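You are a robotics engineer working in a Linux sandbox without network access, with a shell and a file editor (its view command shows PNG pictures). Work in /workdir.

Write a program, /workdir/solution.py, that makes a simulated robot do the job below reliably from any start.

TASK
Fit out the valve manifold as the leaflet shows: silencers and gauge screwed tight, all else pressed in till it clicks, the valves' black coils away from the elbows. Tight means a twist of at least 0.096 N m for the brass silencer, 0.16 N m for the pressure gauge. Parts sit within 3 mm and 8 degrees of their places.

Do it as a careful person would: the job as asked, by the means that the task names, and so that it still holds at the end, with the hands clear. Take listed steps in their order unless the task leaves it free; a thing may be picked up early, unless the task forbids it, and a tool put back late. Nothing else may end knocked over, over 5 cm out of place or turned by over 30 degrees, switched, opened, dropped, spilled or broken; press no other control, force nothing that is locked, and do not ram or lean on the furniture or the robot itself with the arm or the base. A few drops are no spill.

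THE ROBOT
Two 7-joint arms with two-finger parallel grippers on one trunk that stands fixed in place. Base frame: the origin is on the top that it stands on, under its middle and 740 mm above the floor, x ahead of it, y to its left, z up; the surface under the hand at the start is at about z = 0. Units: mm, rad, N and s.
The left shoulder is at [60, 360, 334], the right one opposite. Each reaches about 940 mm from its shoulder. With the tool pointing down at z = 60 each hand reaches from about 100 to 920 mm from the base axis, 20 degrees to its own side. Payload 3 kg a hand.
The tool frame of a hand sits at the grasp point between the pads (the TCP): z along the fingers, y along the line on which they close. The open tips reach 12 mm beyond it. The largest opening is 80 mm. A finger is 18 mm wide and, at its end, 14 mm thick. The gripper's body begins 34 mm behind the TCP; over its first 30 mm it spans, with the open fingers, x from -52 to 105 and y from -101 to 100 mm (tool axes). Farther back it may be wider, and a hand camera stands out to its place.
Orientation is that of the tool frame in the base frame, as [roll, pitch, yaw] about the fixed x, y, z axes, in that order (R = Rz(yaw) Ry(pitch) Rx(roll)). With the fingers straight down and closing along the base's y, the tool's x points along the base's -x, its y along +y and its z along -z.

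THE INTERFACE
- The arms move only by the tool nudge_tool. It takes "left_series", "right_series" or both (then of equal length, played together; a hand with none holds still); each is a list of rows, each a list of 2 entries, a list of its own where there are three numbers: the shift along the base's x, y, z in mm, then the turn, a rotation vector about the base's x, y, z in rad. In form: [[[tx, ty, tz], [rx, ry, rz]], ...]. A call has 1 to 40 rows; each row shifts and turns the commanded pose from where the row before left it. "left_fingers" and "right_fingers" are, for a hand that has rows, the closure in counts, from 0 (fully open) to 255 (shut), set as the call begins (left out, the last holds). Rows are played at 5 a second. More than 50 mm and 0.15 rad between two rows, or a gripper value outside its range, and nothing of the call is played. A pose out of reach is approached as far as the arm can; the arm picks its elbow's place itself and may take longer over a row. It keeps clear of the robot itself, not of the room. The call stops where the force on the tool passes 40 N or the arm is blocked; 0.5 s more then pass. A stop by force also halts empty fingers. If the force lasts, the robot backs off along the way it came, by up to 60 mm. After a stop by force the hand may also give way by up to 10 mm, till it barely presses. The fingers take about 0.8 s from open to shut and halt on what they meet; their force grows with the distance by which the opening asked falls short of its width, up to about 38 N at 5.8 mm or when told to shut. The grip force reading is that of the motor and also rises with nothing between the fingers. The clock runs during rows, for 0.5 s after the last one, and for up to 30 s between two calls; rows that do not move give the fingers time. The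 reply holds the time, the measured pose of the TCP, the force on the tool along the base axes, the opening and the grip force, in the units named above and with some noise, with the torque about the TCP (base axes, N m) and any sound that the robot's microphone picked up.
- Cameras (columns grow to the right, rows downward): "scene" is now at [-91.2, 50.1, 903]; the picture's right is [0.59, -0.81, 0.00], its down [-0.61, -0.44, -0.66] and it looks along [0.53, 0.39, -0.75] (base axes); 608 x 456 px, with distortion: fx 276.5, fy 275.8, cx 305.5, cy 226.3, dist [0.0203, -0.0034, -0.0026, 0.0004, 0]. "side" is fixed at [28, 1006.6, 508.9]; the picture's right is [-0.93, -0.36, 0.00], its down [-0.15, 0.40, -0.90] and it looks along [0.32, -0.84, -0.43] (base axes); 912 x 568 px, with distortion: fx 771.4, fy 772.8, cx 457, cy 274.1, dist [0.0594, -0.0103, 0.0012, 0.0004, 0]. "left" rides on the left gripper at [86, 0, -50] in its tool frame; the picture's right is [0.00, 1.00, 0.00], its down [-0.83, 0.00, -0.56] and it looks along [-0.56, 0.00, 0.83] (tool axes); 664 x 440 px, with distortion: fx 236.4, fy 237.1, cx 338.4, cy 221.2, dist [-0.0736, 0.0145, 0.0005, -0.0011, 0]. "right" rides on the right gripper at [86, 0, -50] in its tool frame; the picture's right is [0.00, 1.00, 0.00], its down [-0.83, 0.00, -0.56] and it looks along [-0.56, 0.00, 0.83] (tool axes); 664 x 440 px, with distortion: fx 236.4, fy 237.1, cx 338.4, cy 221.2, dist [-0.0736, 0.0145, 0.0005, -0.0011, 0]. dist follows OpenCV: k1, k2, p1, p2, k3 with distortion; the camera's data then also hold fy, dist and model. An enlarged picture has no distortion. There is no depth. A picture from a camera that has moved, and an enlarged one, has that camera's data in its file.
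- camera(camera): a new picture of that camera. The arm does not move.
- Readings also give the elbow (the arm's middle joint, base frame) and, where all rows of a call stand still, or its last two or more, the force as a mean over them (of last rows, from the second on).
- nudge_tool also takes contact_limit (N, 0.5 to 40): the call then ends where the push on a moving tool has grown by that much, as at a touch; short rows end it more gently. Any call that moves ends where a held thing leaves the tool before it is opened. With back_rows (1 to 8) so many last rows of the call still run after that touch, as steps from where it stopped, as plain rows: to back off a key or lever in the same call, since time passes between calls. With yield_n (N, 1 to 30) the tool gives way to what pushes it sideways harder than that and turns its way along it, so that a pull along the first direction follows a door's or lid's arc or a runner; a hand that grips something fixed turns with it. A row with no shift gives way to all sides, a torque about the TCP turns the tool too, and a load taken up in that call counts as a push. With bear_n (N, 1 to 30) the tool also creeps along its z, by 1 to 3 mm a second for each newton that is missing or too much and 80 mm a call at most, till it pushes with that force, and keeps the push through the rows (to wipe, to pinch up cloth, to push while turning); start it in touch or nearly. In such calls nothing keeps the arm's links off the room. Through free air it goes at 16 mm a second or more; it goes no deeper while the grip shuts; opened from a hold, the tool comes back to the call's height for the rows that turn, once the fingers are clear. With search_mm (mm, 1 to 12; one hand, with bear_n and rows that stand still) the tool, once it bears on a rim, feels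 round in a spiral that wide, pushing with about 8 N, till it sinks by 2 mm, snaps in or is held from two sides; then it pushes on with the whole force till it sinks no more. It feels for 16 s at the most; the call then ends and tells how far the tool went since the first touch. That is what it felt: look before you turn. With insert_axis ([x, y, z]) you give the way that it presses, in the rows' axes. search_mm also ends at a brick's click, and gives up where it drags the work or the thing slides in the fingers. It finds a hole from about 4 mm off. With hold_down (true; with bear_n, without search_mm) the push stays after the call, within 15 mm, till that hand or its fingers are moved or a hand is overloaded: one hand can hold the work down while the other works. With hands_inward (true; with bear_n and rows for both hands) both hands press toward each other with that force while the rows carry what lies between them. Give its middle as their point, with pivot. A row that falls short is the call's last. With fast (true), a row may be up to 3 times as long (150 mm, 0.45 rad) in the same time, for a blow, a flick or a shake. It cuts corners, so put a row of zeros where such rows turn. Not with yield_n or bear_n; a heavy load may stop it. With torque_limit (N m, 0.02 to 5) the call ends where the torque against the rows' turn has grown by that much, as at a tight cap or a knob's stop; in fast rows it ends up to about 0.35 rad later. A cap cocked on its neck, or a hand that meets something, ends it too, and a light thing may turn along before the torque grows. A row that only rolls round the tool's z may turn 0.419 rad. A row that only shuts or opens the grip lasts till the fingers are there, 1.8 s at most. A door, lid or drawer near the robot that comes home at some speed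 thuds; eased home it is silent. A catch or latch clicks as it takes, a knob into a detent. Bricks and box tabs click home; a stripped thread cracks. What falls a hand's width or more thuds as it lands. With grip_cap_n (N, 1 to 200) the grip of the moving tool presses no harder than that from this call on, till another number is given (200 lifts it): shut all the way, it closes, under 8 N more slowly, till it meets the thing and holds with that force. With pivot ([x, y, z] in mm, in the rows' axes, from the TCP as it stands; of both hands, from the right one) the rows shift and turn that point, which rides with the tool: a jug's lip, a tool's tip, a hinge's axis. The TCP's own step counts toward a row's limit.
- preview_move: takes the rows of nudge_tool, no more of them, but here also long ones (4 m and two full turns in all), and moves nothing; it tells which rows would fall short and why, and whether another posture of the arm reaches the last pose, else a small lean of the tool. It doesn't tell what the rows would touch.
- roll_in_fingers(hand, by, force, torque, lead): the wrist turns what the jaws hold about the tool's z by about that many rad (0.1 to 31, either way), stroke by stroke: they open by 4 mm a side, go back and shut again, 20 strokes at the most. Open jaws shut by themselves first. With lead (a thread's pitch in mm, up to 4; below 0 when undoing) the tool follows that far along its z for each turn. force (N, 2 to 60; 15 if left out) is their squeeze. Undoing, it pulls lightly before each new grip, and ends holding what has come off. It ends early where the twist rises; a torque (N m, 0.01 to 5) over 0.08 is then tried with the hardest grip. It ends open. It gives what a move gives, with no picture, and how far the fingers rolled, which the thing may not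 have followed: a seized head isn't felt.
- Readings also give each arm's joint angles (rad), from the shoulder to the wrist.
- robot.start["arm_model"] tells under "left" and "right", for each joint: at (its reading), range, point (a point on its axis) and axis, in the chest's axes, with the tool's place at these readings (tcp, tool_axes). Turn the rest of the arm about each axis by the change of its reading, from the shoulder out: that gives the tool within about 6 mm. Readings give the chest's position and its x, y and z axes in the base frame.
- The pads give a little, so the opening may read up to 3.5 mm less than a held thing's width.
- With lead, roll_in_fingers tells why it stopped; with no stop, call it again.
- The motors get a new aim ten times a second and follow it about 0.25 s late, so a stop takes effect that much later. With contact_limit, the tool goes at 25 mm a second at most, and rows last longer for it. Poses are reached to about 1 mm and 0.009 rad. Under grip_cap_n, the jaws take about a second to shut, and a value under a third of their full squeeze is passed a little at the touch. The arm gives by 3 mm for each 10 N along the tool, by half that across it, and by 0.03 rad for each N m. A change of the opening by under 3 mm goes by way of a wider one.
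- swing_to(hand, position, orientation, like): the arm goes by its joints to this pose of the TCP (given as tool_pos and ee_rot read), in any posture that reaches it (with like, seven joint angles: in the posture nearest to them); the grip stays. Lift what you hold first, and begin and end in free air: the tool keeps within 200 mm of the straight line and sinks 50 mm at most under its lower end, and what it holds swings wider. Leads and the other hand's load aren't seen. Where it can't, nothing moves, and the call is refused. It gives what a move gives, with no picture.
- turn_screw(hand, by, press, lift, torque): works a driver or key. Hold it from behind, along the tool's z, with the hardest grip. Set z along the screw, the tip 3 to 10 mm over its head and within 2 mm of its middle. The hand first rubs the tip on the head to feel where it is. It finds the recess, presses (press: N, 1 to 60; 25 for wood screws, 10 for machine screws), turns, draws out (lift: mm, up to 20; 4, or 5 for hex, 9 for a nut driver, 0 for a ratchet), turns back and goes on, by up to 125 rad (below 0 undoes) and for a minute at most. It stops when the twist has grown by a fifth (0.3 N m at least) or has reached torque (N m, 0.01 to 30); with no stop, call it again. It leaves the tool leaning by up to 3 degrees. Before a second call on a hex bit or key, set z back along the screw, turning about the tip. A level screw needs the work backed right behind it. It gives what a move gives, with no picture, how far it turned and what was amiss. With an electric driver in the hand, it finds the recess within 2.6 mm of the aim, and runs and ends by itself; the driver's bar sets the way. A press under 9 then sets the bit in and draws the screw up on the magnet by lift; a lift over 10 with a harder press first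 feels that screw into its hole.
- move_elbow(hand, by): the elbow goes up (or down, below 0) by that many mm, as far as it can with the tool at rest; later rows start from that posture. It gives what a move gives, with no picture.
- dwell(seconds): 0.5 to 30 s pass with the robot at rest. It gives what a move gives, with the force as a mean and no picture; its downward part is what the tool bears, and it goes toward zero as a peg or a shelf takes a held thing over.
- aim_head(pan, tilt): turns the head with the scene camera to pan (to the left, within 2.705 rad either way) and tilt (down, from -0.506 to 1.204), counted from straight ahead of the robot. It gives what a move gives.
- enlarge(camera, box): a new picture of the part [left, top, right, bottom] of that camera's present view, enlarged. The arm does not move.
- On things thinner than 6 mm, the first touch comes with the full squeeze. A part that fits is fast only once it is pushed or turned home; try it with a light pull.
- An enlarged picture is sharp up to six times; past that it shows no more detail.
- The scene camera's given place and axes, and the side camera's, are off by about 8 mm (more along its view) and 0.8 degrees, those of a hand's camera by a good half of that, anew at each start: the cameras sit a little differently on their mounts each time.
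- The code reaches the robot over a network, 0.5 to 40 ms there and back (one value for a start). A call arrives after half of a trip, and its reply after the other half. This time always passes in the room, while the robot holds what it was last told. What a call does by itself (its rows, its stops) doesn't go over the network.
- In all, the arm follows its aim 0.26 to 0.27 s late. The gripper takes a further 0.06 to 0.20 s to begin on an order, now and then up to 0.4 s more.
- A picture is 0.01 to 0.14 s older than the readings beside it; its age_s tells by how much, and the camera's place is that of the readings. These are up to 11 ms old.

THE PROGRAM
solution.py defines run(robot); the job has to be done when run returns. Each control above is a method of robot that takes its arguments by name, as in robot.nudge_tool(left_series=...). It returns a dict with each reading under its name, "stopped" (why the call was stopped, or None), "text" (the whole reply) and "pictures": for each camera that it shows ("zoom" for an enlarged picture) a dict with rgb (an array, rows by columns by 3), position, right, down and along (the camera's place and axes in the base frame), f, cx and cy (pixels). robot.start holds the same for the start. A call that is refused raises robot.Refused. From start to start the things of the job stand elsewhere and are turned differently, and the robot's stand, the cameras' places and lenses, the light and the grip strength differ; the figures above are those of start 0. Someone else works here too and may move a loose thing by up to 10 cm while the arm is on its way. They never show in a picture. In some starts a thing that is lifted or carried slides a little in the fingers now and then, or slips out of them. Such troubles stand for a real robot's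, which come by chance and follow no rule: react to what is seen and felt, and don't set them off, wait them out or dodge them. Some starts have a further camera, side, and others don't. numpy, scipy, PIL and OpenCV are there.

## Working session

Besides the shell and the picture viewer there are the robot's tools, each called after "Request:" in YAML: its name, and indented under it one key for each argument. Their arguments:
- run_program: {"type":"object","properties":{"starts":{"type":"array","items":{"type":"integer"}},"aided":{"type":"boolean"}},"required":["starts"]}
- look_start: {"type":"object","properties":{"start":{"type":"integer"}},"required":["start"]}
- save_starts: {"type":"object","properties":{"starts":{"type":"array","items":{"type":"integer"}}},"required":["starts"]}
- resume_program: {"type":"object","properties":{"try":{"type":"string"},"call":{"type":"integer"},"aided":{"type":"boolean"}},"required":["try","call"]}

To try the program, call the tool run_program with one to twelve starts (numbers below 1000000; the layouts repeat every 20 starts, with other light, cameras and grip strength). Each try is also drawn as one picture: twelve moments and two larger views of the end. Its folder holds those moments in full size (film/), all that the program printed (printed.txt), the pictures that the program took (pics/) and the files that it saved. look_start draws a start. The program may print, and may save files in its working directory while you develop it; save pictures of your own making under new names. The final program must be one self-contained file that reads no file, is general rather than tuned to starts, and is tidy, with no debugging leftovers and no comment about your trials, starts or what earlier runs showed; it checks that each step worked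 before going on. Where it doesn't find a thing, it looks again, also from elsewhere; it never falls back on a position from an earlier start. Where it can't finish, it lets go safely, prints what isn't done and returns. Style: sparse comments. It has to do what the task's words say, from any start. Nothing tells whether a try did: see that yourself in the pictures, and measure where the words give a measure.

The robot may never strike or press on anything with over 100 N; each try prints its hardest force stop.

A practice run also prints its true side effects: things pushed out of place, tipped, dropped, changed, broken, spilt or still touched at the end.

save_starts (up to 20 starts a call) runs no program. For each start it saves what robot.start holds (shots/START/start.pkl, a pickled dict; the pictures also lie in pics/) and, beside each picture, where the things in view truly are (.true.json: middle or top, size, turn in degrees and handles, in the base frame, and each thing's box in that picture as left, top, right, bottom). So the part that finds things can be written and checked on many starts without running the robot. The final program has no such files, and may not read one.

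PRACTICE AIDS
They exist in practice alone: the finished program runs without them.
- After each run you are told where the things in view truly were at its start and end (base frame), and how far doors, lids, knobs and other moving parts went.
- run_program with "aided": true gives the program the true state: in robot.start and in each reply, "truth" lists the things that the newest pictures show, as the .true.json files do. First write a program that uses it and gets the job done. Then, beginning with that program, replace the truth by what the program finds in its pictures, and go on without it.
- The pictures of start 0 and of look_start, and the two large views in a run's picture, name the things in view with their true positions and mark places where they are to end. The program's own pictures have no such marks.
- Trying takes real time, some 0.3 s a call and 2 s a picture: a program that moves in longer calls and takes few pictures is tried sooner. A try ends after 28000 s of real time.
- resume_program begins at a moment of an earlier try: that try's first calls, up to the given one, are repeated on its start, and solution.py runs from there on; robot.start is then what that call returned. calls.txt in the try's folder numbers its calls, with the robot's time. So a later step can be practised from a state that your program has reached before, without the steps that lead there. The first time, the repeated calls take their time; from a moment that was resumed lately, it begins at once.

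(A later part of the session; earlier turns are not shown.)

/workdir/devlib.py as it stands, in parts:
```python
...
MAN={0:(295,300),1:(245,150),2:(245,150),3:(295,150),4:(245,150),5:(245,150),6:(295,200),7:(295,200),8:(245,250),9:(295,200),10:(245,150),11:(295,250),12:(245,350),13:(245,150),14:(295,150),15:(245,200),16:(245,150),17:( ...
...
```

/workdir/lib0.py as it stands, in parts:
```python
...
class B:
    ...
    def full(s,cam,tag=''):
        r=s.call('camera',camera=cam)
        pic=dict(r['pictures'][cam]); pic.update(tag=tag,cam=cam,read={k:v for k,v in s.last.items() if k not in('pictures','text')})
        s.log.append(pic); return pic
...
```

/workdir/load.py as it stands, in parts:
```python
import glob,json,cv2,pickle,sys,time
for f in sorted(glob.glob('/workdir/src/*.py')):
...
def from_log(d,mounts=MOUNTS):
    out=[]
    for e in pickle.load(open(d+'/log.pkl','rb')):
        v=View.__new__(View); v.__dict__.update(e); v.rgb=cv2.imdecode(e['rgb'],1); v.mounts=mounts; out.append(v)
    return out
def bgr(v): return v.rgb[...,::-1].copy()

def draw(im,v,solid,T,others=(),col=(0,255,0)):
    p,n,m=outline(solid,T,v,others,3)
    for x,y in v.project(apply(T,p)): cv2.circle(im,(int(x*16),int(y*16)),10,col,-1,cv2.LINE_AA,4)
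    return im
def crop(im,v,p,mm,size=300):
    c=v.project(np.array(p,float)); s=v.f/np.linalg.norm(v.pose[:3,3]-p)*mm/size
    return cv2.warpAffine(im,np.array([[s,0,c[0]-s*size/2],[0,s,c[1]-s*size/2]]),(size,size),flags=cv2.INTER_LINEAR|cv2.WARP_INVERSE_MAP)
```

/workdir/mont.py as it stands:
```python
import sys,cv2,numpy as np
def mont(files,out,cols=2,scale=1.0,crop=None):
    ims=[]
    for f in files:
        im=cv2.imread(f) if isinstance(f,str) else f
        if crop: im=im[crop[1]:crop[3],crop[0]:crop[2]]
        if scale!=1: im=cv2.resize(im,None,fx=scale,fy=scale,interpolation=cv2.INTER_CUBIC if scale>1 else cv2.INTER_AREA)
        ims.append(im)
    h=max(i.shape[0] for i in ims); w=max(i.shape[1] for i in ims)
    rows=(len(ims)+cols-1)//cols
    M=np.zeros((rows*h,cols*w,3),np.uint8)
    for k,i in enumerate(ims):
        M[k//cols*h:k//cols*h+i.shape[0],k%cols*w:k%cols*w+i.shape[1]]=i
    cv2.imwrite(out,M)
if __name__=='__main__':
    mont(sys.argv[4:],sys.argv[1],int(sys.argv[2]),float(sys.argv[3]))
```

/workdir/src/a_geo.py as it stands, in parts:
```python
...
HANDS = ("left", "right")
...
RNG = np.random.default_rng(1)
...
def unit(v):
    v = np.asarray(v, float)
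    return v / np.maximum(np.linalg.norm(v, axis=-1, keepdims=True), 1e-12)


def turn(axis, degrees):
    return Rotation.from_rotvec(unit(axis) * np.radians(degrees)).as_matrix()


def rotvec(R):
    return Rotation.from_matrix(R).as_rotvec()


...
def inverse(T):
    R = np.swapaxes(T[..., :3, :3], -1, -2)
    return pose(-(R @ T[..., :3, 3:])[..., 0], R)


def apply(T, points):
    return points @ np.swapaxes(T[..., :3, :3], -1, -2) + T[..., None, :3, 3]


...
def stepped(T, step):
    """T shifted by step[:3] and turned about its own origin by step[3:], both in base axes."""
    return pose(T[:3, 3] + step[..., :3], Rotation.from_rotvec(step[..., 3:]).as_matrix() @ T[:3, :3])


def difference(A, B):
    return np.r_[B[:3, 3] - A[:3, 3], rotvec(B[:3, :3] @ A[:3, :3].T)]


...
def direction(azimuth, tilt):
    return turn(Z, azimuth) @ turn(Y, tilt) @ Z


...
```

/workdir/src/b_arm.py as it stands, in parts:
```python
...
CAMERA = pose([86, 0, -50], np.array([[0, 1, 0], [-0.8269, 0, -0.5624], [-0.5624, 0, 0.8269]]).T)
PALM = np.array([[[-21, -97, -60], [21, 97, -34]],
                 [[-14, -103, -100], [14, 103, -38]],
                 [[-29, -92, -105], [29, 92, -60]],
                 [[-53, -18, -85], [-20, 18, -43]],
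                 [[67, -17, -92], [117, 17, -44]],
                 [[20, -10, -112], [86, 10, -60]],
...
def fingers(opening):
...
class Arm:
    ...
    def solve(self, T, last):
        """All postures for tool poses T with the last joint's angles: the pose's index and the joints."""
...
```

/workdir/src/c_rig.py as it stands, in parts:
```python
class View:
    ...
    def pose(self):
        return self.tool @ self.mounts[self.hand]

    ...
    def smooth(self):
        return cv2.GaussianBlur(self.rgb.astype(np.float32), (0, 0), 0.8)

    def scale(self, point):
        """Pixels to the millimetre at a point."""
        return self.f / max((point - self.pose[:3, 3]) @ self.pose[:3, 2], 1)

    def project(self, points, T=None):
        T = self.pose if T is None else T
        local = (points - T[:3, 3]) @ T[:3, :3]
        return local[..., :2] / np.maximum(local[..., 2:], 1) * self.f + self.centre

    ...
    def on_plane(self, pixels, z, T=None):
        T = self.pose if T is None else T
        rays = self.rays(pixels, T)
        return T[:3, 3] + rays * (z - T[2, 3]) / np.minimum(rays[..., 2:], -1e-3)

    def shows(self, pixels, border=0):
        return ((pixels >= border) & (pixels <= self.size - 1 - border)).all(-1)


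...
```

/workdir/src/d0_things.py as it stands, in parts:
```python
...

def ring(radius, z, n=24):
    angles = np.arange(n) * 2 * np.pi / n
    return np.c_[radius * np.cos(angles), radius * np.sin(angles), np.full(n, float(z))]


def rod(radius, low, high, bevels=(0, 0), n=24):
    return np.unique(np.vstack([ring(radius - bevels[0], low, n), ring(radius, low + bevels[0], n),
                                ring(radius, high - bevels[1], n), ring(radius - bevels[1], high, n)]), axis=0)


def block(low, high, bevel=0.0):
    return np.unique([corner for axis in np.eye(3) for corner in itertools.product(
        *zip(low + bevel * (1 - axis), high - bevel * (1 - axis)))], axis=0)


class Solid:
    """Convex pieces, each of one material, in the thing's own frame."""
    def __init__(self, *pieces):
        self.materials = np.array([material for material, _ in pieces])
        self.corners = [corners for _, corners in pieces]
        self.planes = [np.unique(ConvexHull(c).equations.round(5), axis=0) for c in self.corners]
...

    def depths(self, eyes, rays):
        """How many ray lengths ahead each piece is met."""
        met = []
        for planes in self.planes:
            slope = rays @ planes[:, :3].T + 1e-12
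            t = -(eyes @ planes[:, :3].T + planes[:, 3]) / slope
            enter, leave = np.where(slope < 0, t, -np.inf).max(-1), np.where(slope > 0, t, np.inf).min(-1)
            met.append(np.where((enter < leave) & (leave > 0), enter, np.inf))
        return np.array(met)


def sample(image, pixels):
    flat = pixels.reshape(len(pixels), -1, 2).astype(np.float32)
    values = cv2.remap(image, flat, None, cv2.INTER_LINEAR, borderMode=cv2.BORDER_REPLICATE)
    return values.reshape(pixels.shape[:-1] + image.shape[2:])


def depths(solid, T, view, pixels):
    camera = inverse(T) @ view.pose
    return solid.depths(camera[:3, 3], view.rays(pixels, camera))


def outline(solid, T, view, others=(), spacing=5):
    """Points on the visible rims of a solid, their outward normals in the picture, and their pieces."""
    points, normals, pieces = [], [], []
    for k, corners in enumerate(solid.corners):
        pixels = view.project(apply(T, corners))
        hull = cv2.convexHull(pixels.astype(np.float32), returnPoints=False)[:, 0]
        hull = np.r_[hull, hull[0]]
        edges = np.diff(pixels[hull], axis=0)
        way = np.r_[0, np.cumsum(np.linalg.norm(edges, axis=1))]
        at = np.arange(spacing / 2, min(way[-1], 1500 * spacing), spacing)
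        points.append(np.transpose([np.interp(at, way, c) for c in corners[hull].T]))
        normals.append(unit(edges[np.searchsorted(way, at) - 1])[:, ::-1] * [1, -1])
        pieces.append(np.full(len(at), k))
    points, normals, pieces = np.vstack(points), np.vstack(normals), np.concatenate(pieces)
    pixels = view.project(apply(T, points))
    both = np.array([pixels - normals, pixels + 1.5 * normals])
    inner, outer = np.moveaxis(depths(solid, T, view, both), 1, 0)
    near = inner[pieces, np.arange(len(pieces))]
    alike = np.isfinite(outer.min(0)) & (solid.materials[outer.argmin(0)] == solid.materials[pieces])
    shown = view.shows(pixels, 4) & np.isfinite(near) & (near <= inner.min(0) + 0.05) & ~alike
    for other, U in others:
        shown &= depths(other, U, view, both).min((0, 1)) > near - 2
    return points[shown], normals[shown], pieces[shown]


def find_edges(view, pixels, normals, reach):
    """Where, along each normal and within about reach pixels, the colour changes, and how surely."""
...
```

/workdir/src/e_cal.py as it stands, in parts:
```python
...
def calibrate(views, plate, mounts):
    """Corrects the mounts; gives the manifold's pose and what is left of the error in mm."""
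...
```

```bash
cd /workdir && ls src && cat > src/d2_kinds.py <<'E'


class Kind(Solid):
    """A sort of part. Its origin lies on its seat, z points up from there and x towards a valve's coil."""

    def __init__(self, name, pieces, repeat=360, torque=0.0):
        super().__init__(*pieces)
        self.name, self.repeat, self.torque = name, repeat, torque
        self.stem = -self.low[2]


def module(name, *body):
    pins = [("metal", rod(4.5, -12, 0, (1, 0))), ("metal", rod(3, -12, 0, (1, 0)) + 30 * X)]
    return Kind(name, list(body) + pins)


def valve(colour):
    return module(colour + " valve", (colour, block([-13, -9, 0], [23, 9, 34], 0.6)),
                  ("black", block([23, -9, 0], [43, 9, 42], 0.8)))


BLUE, ORANGE, GREEN = valve("blue"), valve("orange"), valve("green")
BLANK = module("blanking module", ("cream", block([-13, -9, 0], [43, 9, 18], 0.6)))
SILENCER = Kind("silencer", [("brass", rod(9, 7.5, 37, (0, 1.5))), ("brass", rod(10.4, 0, 7.5, (0.3, 0.3), 6)),
                             ("brass", rod(4.8, -9, 0, (0.7, 0)))], repeat=60, torque=0.096)
GAUGE = Kind("gauge", [("black", rod(21, 12, 34, (2, 2), 48)), ("brass", rod(9.25, 0, 12, (0.3, 0), 6)),
                       ("brass", rod(6.5, -9, 0, (0.7, 0))), ("paper", rod(18.4, 33, 34.1, n=48))],
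             repeat=60, torque=0.16)
ELBOW = Kind("elbow", [("grey", rod(7, 0, 24, (0.3, 2))), ("grey", rod(4, -14, 0, (1, 0))),
                       ("grey", rod(6.1, 0, 13) @ turn(Y, 90) + 16 * Z),
                       ("blue", rod(6.1, 13, 15.5, (0.3, 0.3)) @ turn(Y, 90) + 16 * Z)])
PLUG = Kind("plug", [("red", rod(7, 0, 18)), ("red", rod(8, 18, 22, (0.3, 1))), ("red", rod(4, -12, 0, (1, 0)))],
            repeat=1)
KINDS = (SILENCER, GAUGE, BLUE, ORANGE, BLANK, GREEN, ELBOW, PLUG)

# The leaflet's steps: what goes into which hole.
STEPS = [(SILENCER, 12), (SILENCER, 13), (GAUGE, 14), (BLUE, 1), (ORANGE, 4), (BLANK, 7), (GREEN, 10),
         (ELBOW, 0), (ELBOW, 3), (ELBOW, 9), (PLUG, 6)]

MANIFOLD = Solid(("metal", block([-48, -130, -26], [48, 130, 0], 1)), ("metal", block([-11, -146, -26], [11, 146, -18])))
HOLDER = Solid(("dark", block([-42, -108, 0], [42, 108, 20], 1)))
LEAFLET = Solid(("paper", np.array([[x, y, z] for y in (-210, 210) for x, z in ((0, 0), (193, 0), (193, 265))], float)))
E
python - <<'E'
s=open('/workdir/src/d_things.py').read()
s=s.replace('''        self.planes = [np.unique(ConvexHull(c).equations.round(5), axis=0) for c in self.corners]
''','''        self.planes = [np.unique(ConvexHull(c).equations.round(5), axis=0) for c in self.corners]
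        self.hull = np.vstack(self.corners)
        self.low, self.high = self.hull.min(0), self.hull.max(0)
        self.middle, self.radius = (self.low + self.high) / 2, np.linalg.norm(self.high - self.low) / 2
''')
s=s.replace("zip(low + bevel * (1 - axis), high - bevel * (1 - axis))","zip(low + bevel * (1 - axis), high - bevel * (1 - axis))")
open('/workdir/src/d_things.py','w').write(s)
E
mv src/d2_kinds.py src/da_kinds.py; mv src/d_things.py src/d0_things.py; ls src
cat > prep.py <<'E'
# calibrate each sweep log once and store mounts/plate
from load import *
out={}
for s in (0,2,5,8,9,12,13,14):
    m={h:CAMERA for h in HANDS}; V=from_log(f'runs/008_start{s}',m)
    from raw import MAN
    plate,err=calibrate([v for v in V if v.tag=='cal'],pose([MAN[s][0]+5,MAN[s][1],26]),m)
    tr={}
    for v in V:
        for t in v.truth or []: tr[(t['name'],tuple(t['centre']))]=t
    out[s]=(m,plate,list(tr.values())); print(s,plate[:3,3],err,len(tr))
pickle.dump(out,open('prep.pkl','wb'))
E
python prep.py
```

```text
a_geo.py
b_arm.py
c_rig.py
d_things.py
e_cal.py
a_geo.py
b_arm.py
c_rig.py
d0_things.py
da_kinds.py
e_cal.py
0 [300.06 299.98  26.44] 0.11416850487695461 25
2 [250.01 149.95  26.07] 0.18630753024236563 22
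5 [249.89 150.02  25.83] 0.17301305565659253 22
8 [249.95 249.94  25.96] 0.17463559184167252 23
9 [300.1  199.97  26.35] 0.14108788387284224 22
12 [249.86 350.06  26.52] 0.21484478631004442 25
13 [250.01 150.11  25.81] 0.13440339278225225 22
14 [299.99 149.91  26.28] 0.149484313881635 23
```

```bash
cd /workdir && cat > tru.py <<'E'
from load import *
PREP=pickle.load(open('prep.pkl','rb'))
NAMES={'blue valve':BLUE,'orange valve':ORANGE,'green valve':GREEN,'blanking module':BLANK,'brass silencer':SILENCER,'pressure gauge':GAUGE,'elbow connector':ELBOW,'stop plug':PLUG}
def standing(t,k,dy=90):
    R=turn(Z,t['yaw']+dy); return pose(np.array(t['centre'])-R@k.middle,R)
def scene(s):
    m,plate,tr=PREP[s]; out=[(MANIFOLD,plate)]
    for t in tr:
        if t['name'] in NAMES and t['tilt']<3: out.append((NAMES[t['name']],standing(t,NAMES[t['name']])))
        if 'holder' in t['name']: out.append((HOLDER,standing(t,HOLDER)))
        if t['name']=='leaflet': out.append((LEAFLET,standing(t,LEAFLET)))
    return out
def views(s): return from_log(f'runs/008_start{s}',PREP[s][0])
E
cat > col0.py <<'E'
from tru import *
rows=[]
for s in PREP:
    sc=scene(s); M=PREP[s][1][:3,3]
    for n,v in enumerate(views(s)):
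        px=np.stack(np.meshgrid(np.arange(2,664,3),np.arange(2,440,3)),-1).astype(float)
        best=np.full(px.shape[:2],np.inf); lab=np.full(px.shape[:2],'-',dtype='U16')
        g=v.on_plane(px,0)-M
        lab[(g[...,0]>-90)&(g[...,0]<225)&(g[...,1]>-250)&(g[...,1]<300)]='table'
        F=Solid(*[('finger',block(*b)) for b in fingers(v.opening)+[[-3]*3,[3]*3]])
        for k,T in sc+[(F,v.tool)]:
            c=v.project(apply(T,k.hull)); m=((px>=c.min(0)-2)&(px<=c.max(0)+2)).all(-1)
            if not m.any(): continue
            d=depths(k,T,v,px[m]); j=d.argmin(0); d=d.min(0); u=d<best[m]
            names=np.char.add(k.materials,'.'+getattr(k,'name','fix')[:3])
            l=lab[m]; l[u]=names[j[u]]; lab[m]=l; best[m]=np.minimum(best[m],d)
        col=sample(v.smooth,px)
        for l in np.unique(lab):
            m=ndimage.binary_erosion(lab==l)
            if m.sum()>5 and l!='-':
                c=col[m]; rows.append((s,n,v.hand,v.tag,l,c[RNG.permutation(len(c))[:300]]))
pickle.dump(rows,open('cols.pkl','wb'))
def feat(c): L=np.log(c+6); return np.c_[L[:,0]-L[:,1],L[:,2]-L[:,1],L.mean(1)]
for s in PREP:
    for h in HANDS:
        t=np.array([np.median(feat(c),0) for a,n,b,tag,l,c in rows if a==s and b==h and l=='table' and len(c)>100]); 
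        m=np.array([np.median(feat(c),0) for a,n,b,tag,l,c in rows if a==s and b==h and l=='metal.fix' and len(c)>100])
        k=np.array([np.median(feat(c),0) for a,n,b,tag,l,c in rows if a==s and b==h and l=='dark.fix' and len(c)>100])
        print(s,h,np.median(t,0),t.std(0),'metal',np.median(m,0),m.std(0),'dark',np.median(k,0),k.std(0))
E
time python col0.py
```

```text
0 left [-0.14  0.11  4.62] [0.01 0.01 0.26] metal [ 0.04 -0.02  4.86] [0.02 0.02 0.21] dark [0.03 0.03 3.81] [0.01 0.   0.12]
0 right [-0.13  0.1   4.57] [0.01 0.01 0.32] metal [ 0.05 -0.03  4.92] [0.02 0.02 0.22] dark [0.04 0.01 3.84] [0.   0.01 0.08]
2 left [-0.16  0.13  4.83] [0.01 0.01 0.27] metal [0.02 0.01 5.29] [0.02 0.01 0.31] dark [-0.    0.05  4.08] [0.01 0.01 0.23]
2 right [-0.21  0.12  4.62] [0.03 0.02 0.27] metal [-0.03 -0.    5.1 ] [0.   0.   0.11] dark [-0.06  0.05  4.15] [0.01 0.01 0.19]
5 left [-0.14  0.13  4.79] [0.01 0.01 0.23] metal [0.03 0.01 5.23] [0.02 0.02 0.3 ] dark [0.03 0.05 4.07] [0.   0.01 0.25]
5 right [-0.15  0.13  4.79] [0.01 0.01 0.27] metal [0.02 0.   5.11] [0.01 0.01 0.11] dark [0.01 0.05 4.1 ] [0.   0.01 0.21]
8 left [-0.11  0.09  4.8 ] [0.01 0.01 0.33] metal [ 0.06 -0.04  5.  ] [0.01 0.02 0.23] dark [0.05 0.   3.9 ] [0.   0.   0.24]
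8 right [-0.12  0.09  4.62] [0.01 0.01 0.32] metal [ 0.05 -0.05  4.97] [0.01 0.01 0.17] dark [ 0.04 -0.01  4.02] [0.   0.01 0.11]
9 left [-0.11  0.1   4.58] [0.01 0.01 0.19] metal [ 0.08 -0.05  4.74] [0.01 0.02 0.18] dark [0.07 0.   3.54] [0.   0.01 0.21]
9 right [-0.14  0.12  4.41] [0.01 0.01 0.3 ] metal [ 0.05 -0.04  4.62] [0.01 0.02 0.2 ] dark [0.03 0.02 3.75] [0.   0.01 0.07]
12 left [-0.14  0.08  4.93] [0.01 0.01 0.26] metal [ 0.03 -0.05  5.06] [0.01 0.02 0.19] dark [ 0.02 -0.01  4.05] [0.   0.   0.16]
12 right [-0.15  0.08  4.73] [0.01 0.01 0.26] metal [ 0.01 -0.03  5.18] [0.01 0.02 0.15] dark [ 0.02 -0.02  4.  ] [0.   0.01 0.14]
13 left [-0.17  0.15  4.54] [0.01 0.01 0.24] metal [0.01 0.02 5.07] [0.01 0.   0.27] dark [-0.01  0.07  3.92] [0.   0.01 0.32]
13 right [-0.17  0.14  4.58] [0.01 0.01 0.25] metal [0.01 0.01 5.05] [0.01 0.01 0.2 ] dark [-0.    0.05  4.06] [0.   0.01 0.15]
14 left [-0.14  0.09  4.55] [0.01 0.01 0.3 ] metal [ 0.04 -0.04  5.  ] [0.01 0.02 0.19] dark [ 0.04 -0.02  3.64] [0.01 0.01 0.16]
14 right [-0.16  0.09  4.4 ] [0.01 0.01 0.27] metal [ 0.02 -0.04  4.88] [0.01 0.02 0.17] dark [ 0.01 -0.01  3.87] [0.   0.01 0.15]
real	0m28.825s
user	0m44.625s
sys	0m2.083s
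```

```bash
cd /workdir && cat > col1.py <<'E'
import pickle,numpy as np,cv2
np.set_printoptions(precision=3,suppress=True,linewidth=200)
rows=pickle.load(open('cols.pkl','rb'))
def feat(c): L=np.log(c+6); return np.c_[L[:,0]-L[:,1],L[:,2]-L[:,1],L.mean(1)]
ref={}
for s,n,h,tag,l,c in rows:
    if l=='table': ref.setdefault((s,h),[]).append(feat(c))
ref={k:np.median(np.vstack(v),0) for k,v in ref.items()}
D={}
for s,n,h,tag,l,c in rows: D.setdefault(l,[]).append(feat(c)-ref[s,h]+[-.15,.11,0])
D={k:np.vstack(v) for k,v in D.items()}
ims=[]
for k,f in sorted(D.items()):
    if 'fing' in k or len(f)<300: continue
    print(k,len(f),np.median(f,0),np.percentile(f,[5,95],axis=0).T.ravel())
    a=np.histogram2d(f[:,1],f[:,0],bins=180,range=[[-1.6,1.6]]*2)[0]; ch=np.hypot(f[:,0],f[:,1])*np.sign(f[:,0]-f[:,1])
    b=np.histogram2d(f[:,2],ch,bins=180,range=[[-2.2,1.4],[-1.8,1.8]])[0]
    im=np.hstack([np.log1p(x)/np.log1p(x.max()) for x in(a,b)])[::-1]*255; im[:,[90,270]]=60; im[90,:180]=60; im[:,-1]=255; im[-1]=255
    im=cv2.cvtColor(im.astype(np.uint8),cv2.COLOR_GRAY2BGR); cv2.putText(im,k,(2,14),0,0.5,(0,255,255)); ims.append(im)
from mont import mont; mont(ims,'v/a.png',4)
pickle.dump(D,open('D.pkl','wb'))
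E
python col1.py
```

```text
black.blu 6646 [ 0.031 -0.018 -1.141] [-0.105  0.14  -0.147  0.109 -1.997 -0.289]
black.gau 2356 [ 0.001  0.027 -1.099] [-0.097  0.056 -0.038  0.094 -1.504 -0.322]
black.gre 8063 [-0.006  0.022 -1.098] [-0.146  0.068 -0.164  0.102 -1.606 -0.177]
black.ora 4909 [ 0.021  0.004 -0.92 ] [-0.102  0.241 -0.25   0.092 -1.671 -0.146]
blue.blu 11586 [-0.386  0.606 -0.565] [-0.572  0.007  0.09   0.704 -1.427  0.134]
blue.elb 1412 [-0.368  0.564 -0.602] [-0.619  0.004  0.02   0.732 -1.511  0.135]
brass.sil 14227 [ 0.269 -0.673 -0.348] [ 0.107  0.343 -0.825 -0.255 -0.881  0.262]
cream.bla 8196 [ 0.024 -0.039  0.611] [ 0.     0.064 -0.102  0.003 -0.566  0.802]
dark.fix 24590 [ 0.015  0.022 -0.65 ] [-0.013  0.044 -0.027  0.052 -1.429 -0.219]
green.gre 10403 [-0.701 -0.502 -0.636] [-1.022 -0.146 -0.728 -0.146 -1.277  0.195]
grey.elb 10205 [-0.001  0.016 -0.025] [-0.114  0.029 -0.034  0.097 -0.953  0.594]
metal.fix 66953 [ 0.026 -0.018  0.396] [-0.005  0.057 -0.073  0.021 -0.588  0.748]
orange.ora 7733 [ 0.66  -0.718 -0.242] [ 0.351  0.827 -1.212 -0.179 -0.981  0.271]
paper.fix 32993 [ 0.034 -0.043  0.461] [ 0.     0.106 -0.159  0.002 -0.593  0.783]
paper.gau 5673 [ 0.014 -0.021  0.709] [ 0.     0.05  -0.034  0.001  0.328  0.933]
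red.plu 4726 [ 1.196  0.003 -0.743] [ 0.648  1.59  -0.137  0.123 -1.475  0.023]
table 87648 [-0.15  0.11  0.  ] [-0.177 -0.104  0.055  0.138 -0.939  0.459]
```

View /workdir/v/a.png

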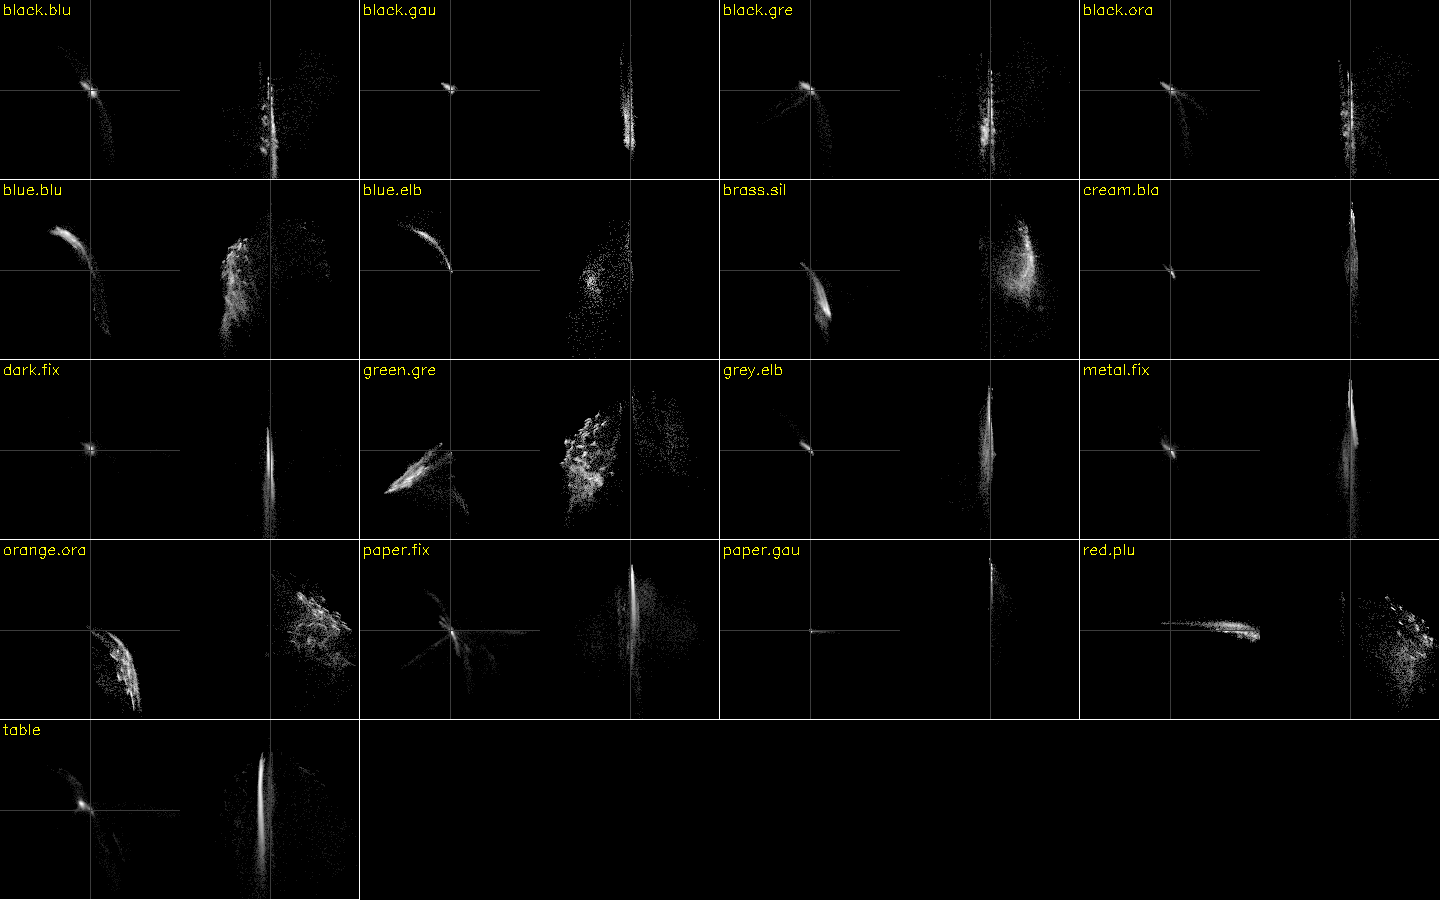

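```bash
cd /workdir && cat > p1.py <<'E'
from tru import *
ims=[]
for s in (0,5,8,9,14,2):
    t=[t for t in PREP[s][2] if t['name']=='blanking module'][0]; p=np.array(t['centre']); T=standing(t,BLANK)
    V=[v for v in views(s) if v.shows(v.project(p),40)]; V.sort(key=lambda v:-v.scale(p))
    for v in V[:3]:
        im=bgr(v)
        for x in (30,35,40):
            c=v.project(apply(T,np.array([[x,11,18.]]))[0]); cv2.circle(im,(int(c[0]),int(c[1])),1,(0,0,255),-1)
        ims.append(crop(im,v,p,85,230))
mont(ims,'v/a.png',6)
E
python p1.py
```

```text
(no output)
```

View /workdir/v/a.png

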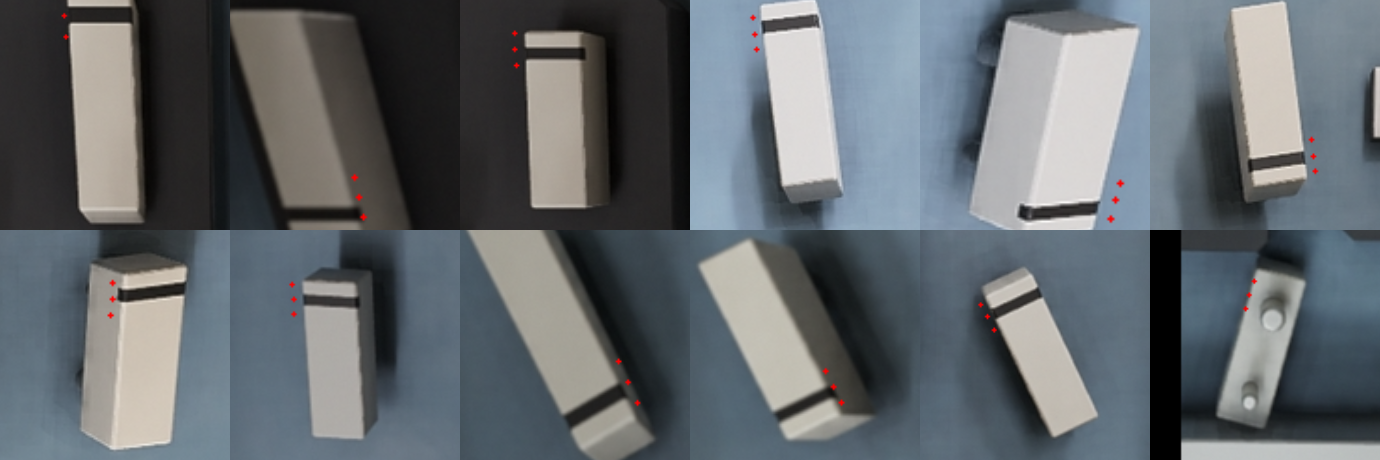

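```bash
cd /workdir && python - <<'E'
s=open('/workdir/src/da_kinds.py').read()
s=s.replace('''("cream", block([-13, -9, 0], [43, 9, 18], 0.6)))''','''("cream", block([-13, -9, 0], [43, 9, 18], 0.6)),
               ("black", block([34.5, -9.1, 17], [38.5, 9.1, 18.1])))''')
open('/workdir/src/da_kinds.py','w').write(s)
s=open('/workdir/src/d0_things.py').read()
s=s.replace('''        return np.array(met)

''','''        return np.array(met)

    @functools.cached_property
    def looks(self):
        """Seen from each of the WAYS: points on it and just round it, their colours, which lie round it, their area."""
        cell, count = self.radius / 22, 220
        grid = np.stack(np.meshgrid(*[np.arange(-25, 26) * cell] * 2), -1)
        colours, looks = np.array([list(COLOURS).index(m) for m in self.materials]), []
        for way in WAYS:
            across = unit(np.cross(way, [0.6, 0.8, 0.01]))
            eyes = self.middle + grid @ [across, np.cross(way, across)] + way * self.radius
            met = self.depths(eyes, -way)
            away, nearest = ndimage.distance_transform_edt(np.isinf(met.min(0)), return_indices=True)
            chosen = np.argwhere(away < 2.3)
            i, j = chosen[np.linspace(0, len(chosen) - 1, count).astype(int)].T
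            met = met[:, nearest[0, i, j], nearest[1, i, j]]
            looks.append((eyes[i, j] - met.min(0)[:, None] * way, colours[met.argmin(0)], away[i, j] > 0,
                          len(chosen) * cell ** 2 / count))
        return [np.array(column) for column in zip(*looks)]

''',1)
s=s.replace('''def ring(''','''WAYS = np.array([direction(137.5 * i, np.degrees(np.arccos(1 - (i + 0.5) / 80))) for i in range(160)])

# Ranges of hue, of chroma and of lightness against the bench.
COLOURS = {"bench": (118, 170, 0.135, 0.34, -9, 9), "blue": (100, 140, 0.38, 9, -9, 9),
           "green": (185, 240, 0.3, 9, -9, 9), "brass": (282, 301, 0.3, 9, -9, 9),
           "orange": (300, 336, 0.5, 9, -9, 9), "red": (345, 372, 0.5, 9, -9, 9),
           "black": (0, 400, -1, 0.16, -9, -0.35), "dark": (0, 400, -1, 0.11, -9, -0.05),
           "grey": (0, 400, -1, 0.125, -1.1, 0.75), "metal": (0, 400, -1, 0.125, -1.1, 9),
           "cream": (0, 400, -1, 0.125, -0.7, 9), "paper": (0, 400, -1, 0.15, -0.5, 9),
           "robot": (0, 400, -1, 9, -9, 9)}


def ring(''',1)
open('/workdir/src/d0_things.py','w').write(s)
E
cat > src/f_find.py <<'E'


# ---------------------------------------------------------------- finding things by their colours

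def tones(view):
    """Red against green, blue against green, and lightness, at half the picture's size."""
    red, green, blue = np.log(view.smooth[::2, ::2] + 6).transpose(2, 0, 1)
    return np.dstack([red - green, blue - green, (red + green + blue) / 3])


def bench_tone(views):
    every = np.vstack([tones(v)[::4, ::4].reshape(-1, 3) for v in views])
    return np.median(every[np.abs(every[:, 1] - every[:, 0] - 0.32) < 0.19], 0)


def hand_solid(opening):
    return Solid(*[("robot", block(*box)) for box in np.vstack([fingers(opening), PALM[:1]])])


class Sight:
    """How well each pixel fits each colour, and what the known things in a picture already account for."""

    def __init__(self, view, bench, known):
        self.view, self.known = view, []
        a, b, light = (tones(view) - bench + [-0.17, 0.12, 0]).astype(np.float32).transpose(2, 0, 1)
        measures = (np.degrees(np.arctan2(b, a)) - 40) % 360 + 40, np.hypot(a, b), light
        self.fits = np.ones((len(COLOURS),) + a.shape, np.float32)
        for fit, ranges in zip(self.fits, COLOURS.values()):
            for value, low, high, soft in zip(measures, ranges[::2], ranges[1::2], (8, 0.05, 0.4)):
                fit *= np.clip(np.minimum(value - low, high - value) / soft + 0.5, 0, 1)
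        self.depth, self.explained = np.full(a.shape, np.inf, np.float32), self.fits[0].copy()
        self.depth[[0, -1]] = self.depth[:, [0, -1]] = 0
        for solid, T in [(hand_solid(view.opening), view.tool)] + list(known):
            self.add(solid, T)

    def cells(self, pixels):
        return tuple(np.clip(pixels[..., k] / 2 + 0.5, 0, self.depth.shape[1 - k] - 1).astype(int) for k in (1, 0))

    def add(self, solid, T):
        self.known.append((solid, T))
        rows, columns = self.cells(self.view.project(apply(T, solid.hull)))
        i, j = np.mgrid[rows.min():rows.max() + 1, columns.min():columns.max() + 1]
        met = depths(solid, T, self.view, np.dstack([j, i]) * 2)
        front = met.min(0) < self.depth[i, j]
        i, j, met = i[front], j[front], met[:, front]
        colours = np.array([list(COLOURS).index(m) for m in solid.materials])
        self.depth[i, j], self.explained[i, j] = met.min(0), self.fits[colours[met.argmin(0)], i, j]

    def evidence(self, colours, cells=(Ellipsis,)):
        fit = self.fits[(colours,) + cells]
        return fit - np.maximum(self.explained[cells], 0.5 - 0.5 * fit)


def agreement(solid, poses, sights):
    """For each pose, the area that speaks for it less the area against it; and its area in view."""
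    points, colours, outside, areas = solid.looks
    total, shown = np.zeros((2, len(poses)))
    for sight in sights:
        camera = inverse(poses) @ sight.view.pose
        way = ((camera[:, :3, 3] - solid.middle) @ WAYS.T).argmax(1)
        local = (points[way] - camera[:, None, :3, 3]) @ camera[:, :3, :3]
        cells = sight.cells(local[..., :2] * (sight.view.f / np.maximum(local[..., 2:], 1)) + sight.view.centre)
        seen = (local[..., 2] > 1) & (local[..., 2] < sight.depth[cells] + 2)
        value = sight.evidence(colours[way], cells)
        value = np.where(outside[way], -0.6 * np.maximum(value, 0), value)
        total += (value * seen).sum(1) * areas[way]
        shown += (seen & ~outside[way]).sum(1) * areas[way]
    return total, shown


def showing(sights, point, radius):
    return [s for s in sights if s.view.shows(s.view.project(point), -radius * s.view.scale(point))]


def climb(solid, poses, sights, spread, rounds=12, tries=20):
    """Each pose wanders towards more agreement, by steps that shrink from spread (3 mm, 3 degrees)."""
    middle = pose(solid.middle)
    poses, rows = poses @ middle, np.arange(len(poses))
    for size in np.geomspace(1, 0.15, rounds):
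        steps = RNG.normal(0, size, (len(poses), tries, 6)) * np.r_[spread[:3], np.radians(spread[3:])]
        steps *= RNG.random(steps.shape) < 0.6
        steps[:, 0] = 0
        turns = Rotation.from_rotvec(steps[..., 3:].reshape(-1, 3)).as_matrix().reshape(-1, tries, 3, 3)
        tried = pose(poses[:, None, :3, 3] + steps[..., :3], turns @ poses[:, None, :3, :3])
        scores = agreement(solid, tried.reshape(-1, 4, 4) @ inverse(middle), sights)[0].reshape(-1, tries)
        poses = tried[rows, scores.argmax(1)]
    order = np.argsort(-scores.max(1))
    return poses[order] @ inverse(middle)


def resting_poses(kind, spot, floor):
    """Ways in which a part may stand or lie about a spot, and the group that each belongs to."""
    rolls = (0, 90, 180, 270) if kind.repeat == 360 else (0,)
    stances = [turn(Y, tilt) for tilt in (0, 180)] + [turn(Y, t) @ turn(Z, r) for t in (60, 90) for r in rolls]
    shifts = [[x, y, 0] for x in (-8, 0, 8) for y in (-8, 0, 8)]
    poses, groups = [], []
    for k, stance in enumerate(stances):
        lowest = ((kind.hull - kind.middle) @ stance.T)[:, 2].min()
        for z in {0, floor, max(floor - kind.stem, 0) * (k == 0)}:
            for yaw in range(0, 360 if k > 1 or kind.repeat == 360 else 1, 20):
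                R = turn(Z, yaw) @ stance
                poses.append(pose(np.r_[spot[:2], z - lowest] - R @ kind.middle + shifts, R))
                groups += [4 * k + yaw // 90] * len(shifts)
    return np.concatenate(poses), np.array(groups)


def likely_spots(kind, sights, low, high):
    """Places on the bench where the pictures agree on a part's colours, the likeliest first."""
    grid = np.stack(np.mgrid[low[0]:high[0]:4, low[1]:high[1]:4, 8:45:12], -1)
    colours = [list(COLOURS).index(m) for m in dict.fromkeys(kind.materials) if m != "metal"]
    sums, counts = np.zeros((len(colours),) + grid.shape[:3]), np.full(grid.shape[:3], 0.7)
    for sight in sights:
        view = sight.view
        cells = sight.cells(view.project(grid))
        seen = (grid - view.pose[:3, 3]) @ view.pose[:3, 2] < sight.depth[cells]
        blur = view.scale(view.on_plane(view.size / 2, 15)) * 1.2
        for total, colour in zip(sums, colours):
            total += cv2.GaussianBlur(sight.evidence(colour), (0, 0), blur)[cells] * seen
        counts += seen
    main, *others = np.maximum(sums / counts, 0).max(3)
    merit = ndimage.gaussian_filter(main, kind.radius / 20)
    if others:
        merit *= 0.15 + ndimage.maximum_filter(np.max(others, 0), int(kind.radius / 2.5))
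    peaks = np.argwhere((merit == ndimage.maximum_filter(merit, 7)) & (merit > 0.02))
    return [grid[i, j, 1] for i, j in sorted(peaks, key=lambda p: -merit[tuple(p)])]


def refine(solid, T, sights, reaches=(2, 1.2, 0.7, 0.5), stiffness=(0.3,) * 6, prior=None):
    """Fits a solid's rims to the edges in the pictures; also gives the share of the rims that found one.

    Stiffness holds it to the prior pose, for each mm and each degree along and about that pose's axes.
    """
    prior = T if prior is None else prior
    hold = np.array(stiffness) * np.repeat([1, 180 / np.pi], 3)
    hold = hold[:, None] * np.kron(np.eye(2), prior[:3, :3].T)
    for reach in reaches:
        rows, misses, weights = [np.zeros((0, 6))], [[]], [[]]
        for sight in sights:
            view = sight.view
            scale = view.scale(apply(T, solid.middle[None])[0])
            points, normals, _ = outline(solid, T, view, max(scale * solid.radius / 25, 2.5))
            points = apply(T, points)
            pixels = view.project(points)
            depth = (points - view.pose[:3, 3]) @ view.pose[:3, 2]
            free = np.all([depth < sight.depth[sight.cells(pixels + k * normals)] + 4 for k in (-2, 3)], 0)
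            if free.sum() < 3:
                continue
            points, normals, pixels = points[free], normals[free], pixels[free]
            offsets, sure = find_edges(view, pixels, normals, max(reach * scale, 1.2))
            slopes = np.transpose([((view.project(points + e * 0.01) - pixels) * normals).sum(1) for e in (X, Y, Z)])
            slopes *= 100 / scale
            rows.append(np.c_[slopes, np.cross(points - T[:3, 3], slopes)])
            misses.append(offsets / scale)
            weights.append(sure * min(scale / 3, 1.5))
        rows, misses, weights = np.vstack(rows), np.concatenate(misses), np.concatenate(weights)
        step = np.zeros(6)
        for _ in range(6):
            w = weights / (1 + ((misses - rows @ step) / (0.4 * reach)) ** 2)
            step = np.linalg.solve(rows.T * w @ rows + hold.T @ hold,
                                   rows.T * w @ misses + hold.T @ hold @ difference(T, prior))
        T = stepped(T, step)
    found = (weights > 0.15) & (np.abs(misses - rows @ step) < 0.6)
    return T, found.sum() / (len(found) + 10)


def quality(solid, T, sights):
    total, shown = agreement(solid, T[None], sights)
    return total[0] / (shown[0] + 0.2 * solid.radius ** 2)


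def settle(kind, poses, sights):
    """The best of some rough poses after fitting, and its mark: about 1.5 for the real thing."""
    results, distinct = [], []
    for T in poses:
        if len(distinct) < 3 and all(unlike(kind, T, U) for U in distinct):
            distinct.append(T)
            T, edges = refine(kind, T, sights)
            results.append((T, quality(kind, T, sights) + edges))
    return max(results, key=lambda result: result[1])


def unlike(kind, A, B):
    axes = 0 if kind.repeat == 360 else 2
    return np.abs(A[:3, axes:3] - B[:3, axes:3]).max() > 0.35 or np.linalg.norm(A[:3, 3] - B[:3, 3]) > 6


def search(kind, sights, low, high, floor, count):
    """Up to count parts of a kind between two corners of the bench, as poses with their marks."""
    rough = []
    for spot in likely_spots(kind, sights, low, high)[:4 + 2 * count]:
        near = showing(sights, spot, kind.radius / 2)
        poses, groups = resting_poses(kind, spot, floor(spot))
        scores = agreement(kind, poses, near)[0]
        order = np.argsort(-scores)
        firsts = np.sort(np.unique(groups[order], return_index=True)[1])
        poses = climb(kind, poses[order[firsts[:8]]], near, (3, 3, 3, 8, 8, 10))
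        rough.append((quality(kind, poses[0], near), poses, near))
    rough.sort(key=lambda r: -r[0])
    found = [settle(kind, poses, near) for mark, poses, near in rough[:count + 2] if mark > 0.15]
    kept = []
    for T, mark in sorted(found, key=lambda f: -f[1]):
        if all(np.linalg.norm(apply(T, kind.middle[None]) - apply(U, kind.middle[None])) > 14 for U, _ in kept):
            kept.append((T, mark))
    return kept
E
python - <<'E'
s=open('/workdir/src/d0_things.py').read()
s=s.replace("def outline(solid, T, view, others=(), spacing=5):","def outline(solid, T, view, spacing):")
s=s.replace('''    for other, U in others:
        shown &= depths(other, U, view, both).min((0, 1)) > near - 2
''','')
open('/workdir/src/d0_things.py','w').write(s)
s=open('/workdir/load.py').read()
s=s.replace("outline(solid,T,v,others,3)","outline(solid,T,v,3)").replace("import glob,","import os; os.environ.setdefault('OMP_NUM_THREADS','1'); os.environ.setdefault('OPENBLAS_NUM_THREADS','1')\nimport glob,")
open('/workdir/load.py','w').write(s)
E
cat > det0.py <<'E'
from tru import *
BASE=Solid(('robot',rod(85,0,330)))
def report(k,T,mark,tr):
    c=apply(T,k.middle[None])[0]; ts=[t for t in tr if NAMES.get(t['name']) is k]
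    t=min(ts,key=lambda t:np.linalg.norm(t['centre']-c)) if ts else None
    if t is None or np.linalg.norm(t['centre']-c)>25: return f"[FALSE {c.round()} {mark:.2f}]"
    tilt=np.degrees(np.arccos(np.clip(T[2,2],-1,1))); yaw=np.degrees(np.arctan2(T[1,0],T[0,0]))
    dy=(yaw-t['yaw']-90+180)%360-180 if k.repeat==360 and t['tilt']<10 else 0
    return f"[{mark:.2f} d{np.linalg.norm(t['centre']-c):.1f} t{tilt:.0f}/{t['tilt']}"+(f" y{dy:.0f}]" if dy else "]")
for s in map(int,sys.argv[1:]):
    t0=time.time(); V=[v for v in views(s) if v.tag=='sweep']; m,plate,tr=PREP[s]; M=plate[:3,3]*[1,1,0]
    bench={h:bench_tone([v for v in V if v.hand==h]) for h in HANDS}
    S=[Sight(v,bench[v.hand],[(MANIFOLD,plate),(BASE,pose([60,360,0])),(BASE,pose([60,-360,0]))]) for v in V]
    print('==',s,bench['left'],round(time.time()-t0,1)); fx=[]
    for k,at in((HOLDER,[155,125,0]),(HOLDER,[155,-125,0]),(LEAFLET,[233,0,0]),(LEAFLET,[233,-540,0])):
        P=np.array([pose(M+at+[0,y,0]) for y in(-30,0,30)])
        T=climb(k,P,S,(12,12,0,0,0,3))[0]; T,e=refine(k,T,S,(4,2,1),(.1,.1,30,30,30,.1))
        c=apply(T,k.middle[None])[0]; t=min([t for t in tr if 'holder' in t['name'] or t['name']=='leaflet'],key=lambda t:np.linalg.norm(t['centre']-c))
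        print('  fix',(c-t['centre']).round(1),round(np.degrees(rotvec(T[:3,:3])[2])-90-t['yaw'],1),round(e,2),round(quality(k,T,S),2),end=';')
        for x in S: x.add(k,T)
        fx.append((k,T))
    print(round(time.time()-t0,1))
    def floor(p):
        return max(0,max(300-k.depths(apply(inverse(T),np.array([[p[0],p[1],300.]])),-Z).min() for k,T in fx[:2]))
    ims=[]; out=[]
    for k,n in((BLUE,1),(ORANGE,1),(GREEN,1),(SILENCER,2),(GAUGE,1),(PLUG,1),(BLANK,1),(ELBOW,3)):
        f=search(k,S,M+[-130,-400,0],M+[345,325,0],floor,n)
        print('  ',k.name,*[report(k,T,mark,tr) for T,mark in f],round(time.time()-t0))
        for T,mark in f[:n]:
            c=apply(T,k.middle[None])[0]; vs=[x.view for x in showing(S,c,-15)]; out.append((k.name,T))
            for v in vs[:2]: ims.append(crop(draw(bgr(v),v,k,T),v,c,85,170))
            for x in S: x.add(k,T)
    mont(ims,f'v/d{s}.png',8); pickle.dump((out,[T for _,T in fx]),open(f'found{s}.pkl','wb'))
E
(python det0.py 2 > o1.txt 2>&1 &) ; python det0.py 5; sleep 8; cat o1.txt
```

```text
== 5 [-0.13  0.13  4.92] 3.2
  fix [ 0.   0.5 -0. ] -0.0 0.66 0.75;  fix [-0.3  0.4 -0. ] 0.0 0.56 0.79;  fix [ 0.3 -0.4 -0.5] -0.1 0.65 0.76;  fix [-0.1  0.8 -0.5] -0.1 0.76 0.57;8.9
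   blue valve [1.20 d1.1 t1/0 y-1] 13
   orange valve [1.20 d0.6 t1/0 y-1] 17
   green valve [1.36 d0.7 t3/0 y-1] [FALSE [516. 155.   8.] 0.31] 26
   silencer [1.54 d1.5 t0/0] [FALSE [227. 505.  20.] 0.93] [FALSE [275. 499.  19.] 0.87] [FALSE [280. 506.   7.] 0.71] 32
   gauge [1.42 d1.6 t89/90] [FALSE [512. -19.  15.] 0.64] [FALSE [510. 134.  17.] 0.49] 40
   plug [1.36 d0.4 t2/0] [FALSE [ 502. -244.   32.] 1.27] [FALSE [ 397. -166.    8.] 1.05] 46
   blanking module [1.64 d2.0 t2/0 y1] [FALSE [ 407. -266.   10.] 0.88] 51
   elbow [1.36 d2.5 t89/90] [FALSE [ 192. -260.    8.] 1.06] [FALSE [ 193. -162.    9.] 0.97] [FALSE [ 400. -258.    5.] 0.83] [FALSE [ 243. -168.   16.] 0.83] 62
== 2 [-0.16  0.13  4.96] 2.9
  fix [-0.6  0.3 -0. ] -0.3 0.57 0.75;  fix [-0.9  0.2 -0. ] 0.4 0.36 0.81;  fix [ 0.2 -1.4 -0.5] 0.4 0.43 0.71;  fix [  2.1 -23.5  -0.5] 1.8 0.18 0.59;8.9
   blue valve [1.19 d1.1 t1/0 y-0] 12
   orange valve [FALSE [307. 361.   5.] 0.55] 17
   green valve [1.11 d16.0 t92/0 y121] [FALSE [513. 315.  14.] 0.43] [FALSE [513. 204.  16.] 0.29] 28
   silencer [1.09 d2.7 t89/90] [FALSE [232. 510.  13.] 0.91] [FALSE [279. 503.  12.] 0.82] [FALSE [264. 500.  16.] 0.78] 35
   gauge [0.82 d2.7 t90/90] 43
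   plug [1.36 d2.1 t86/86] [FALSE [ 503. -245.   35.] 1.28] [FALSE [ 397. -176.    6.] 1.00] 48
   blanking module [FALSE [ 506. -196.    6.] 1.06] [FALSE [ 551. -192.   -2.] 0.93] [FALSE [ 408. -261.   16.] 0.88] 54
   elbow [1.39 d1.3 t89/90] [FALSE [333. 169.   9.] 1.08] [FALSE [ 578. -186.    6.] 0.87] [FALSE [ 417. -259.   12.] 0.86] [FALSE [ 244. -166.   15.] 0.74] 63
```

View /workdir/v/d2.png

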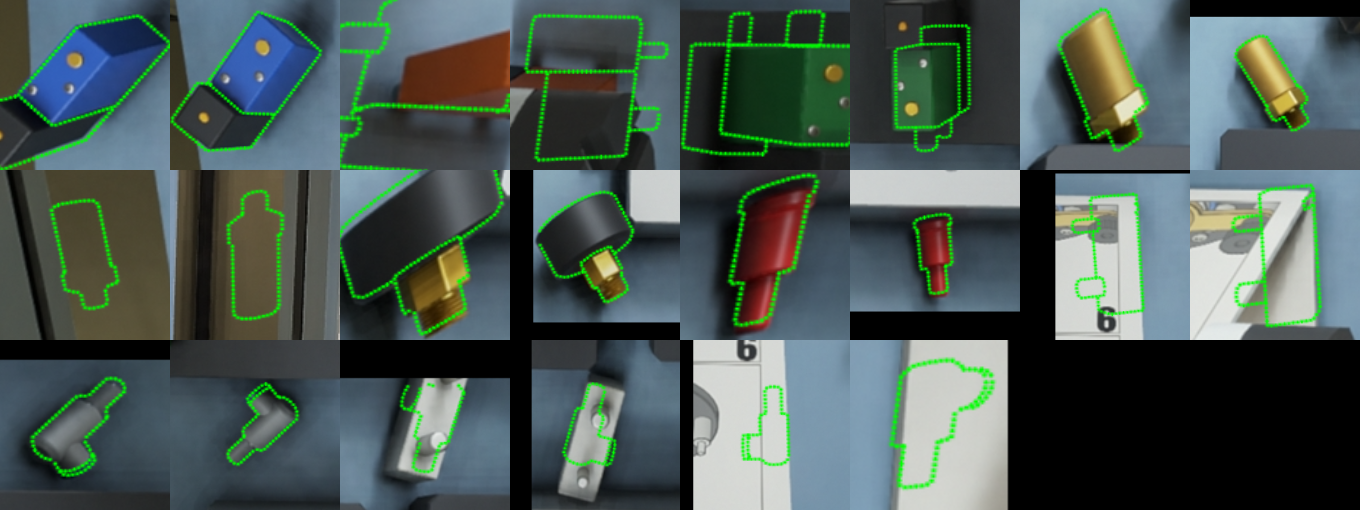

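```bash
cd /workdir && cat > p2.py <<'E'
from tru import *
s=int(sys.argv[1]); V=[v for v in views(s) if v.tag=='sweep']; bench={h:bench_tone([v for v in V if v.hand==h]) for h in HANDS}
ims=[]
for n in map(int,sys.argv[2:]):
    v=V[n]; x=Sight(v,bench[v.hand],[]); C=list(COLOURS)
    pal={'bench':(90,60,30),'blue':(255,60,0),'green':(0,200,0),'brass':(0,200,200),'orange':(0,110,255),'red':(0,0,255),'black':(60,0,60),'grey':(90,90,90),'cream':(130,130,130)}
    im=sum(x.fits[C.index(k)][...,None]*np.array(c) for k,c in pal.items())
    ims+=[cv2.resize(bgr(v),im.shape[1::-1]),np.clip(im,0,255).astype(np.uint8)]
mont(ims,'v/a.png',4,1.1)
E
python p2.py 2 4 5 6 7 13 20
```

```text
(no output)
```

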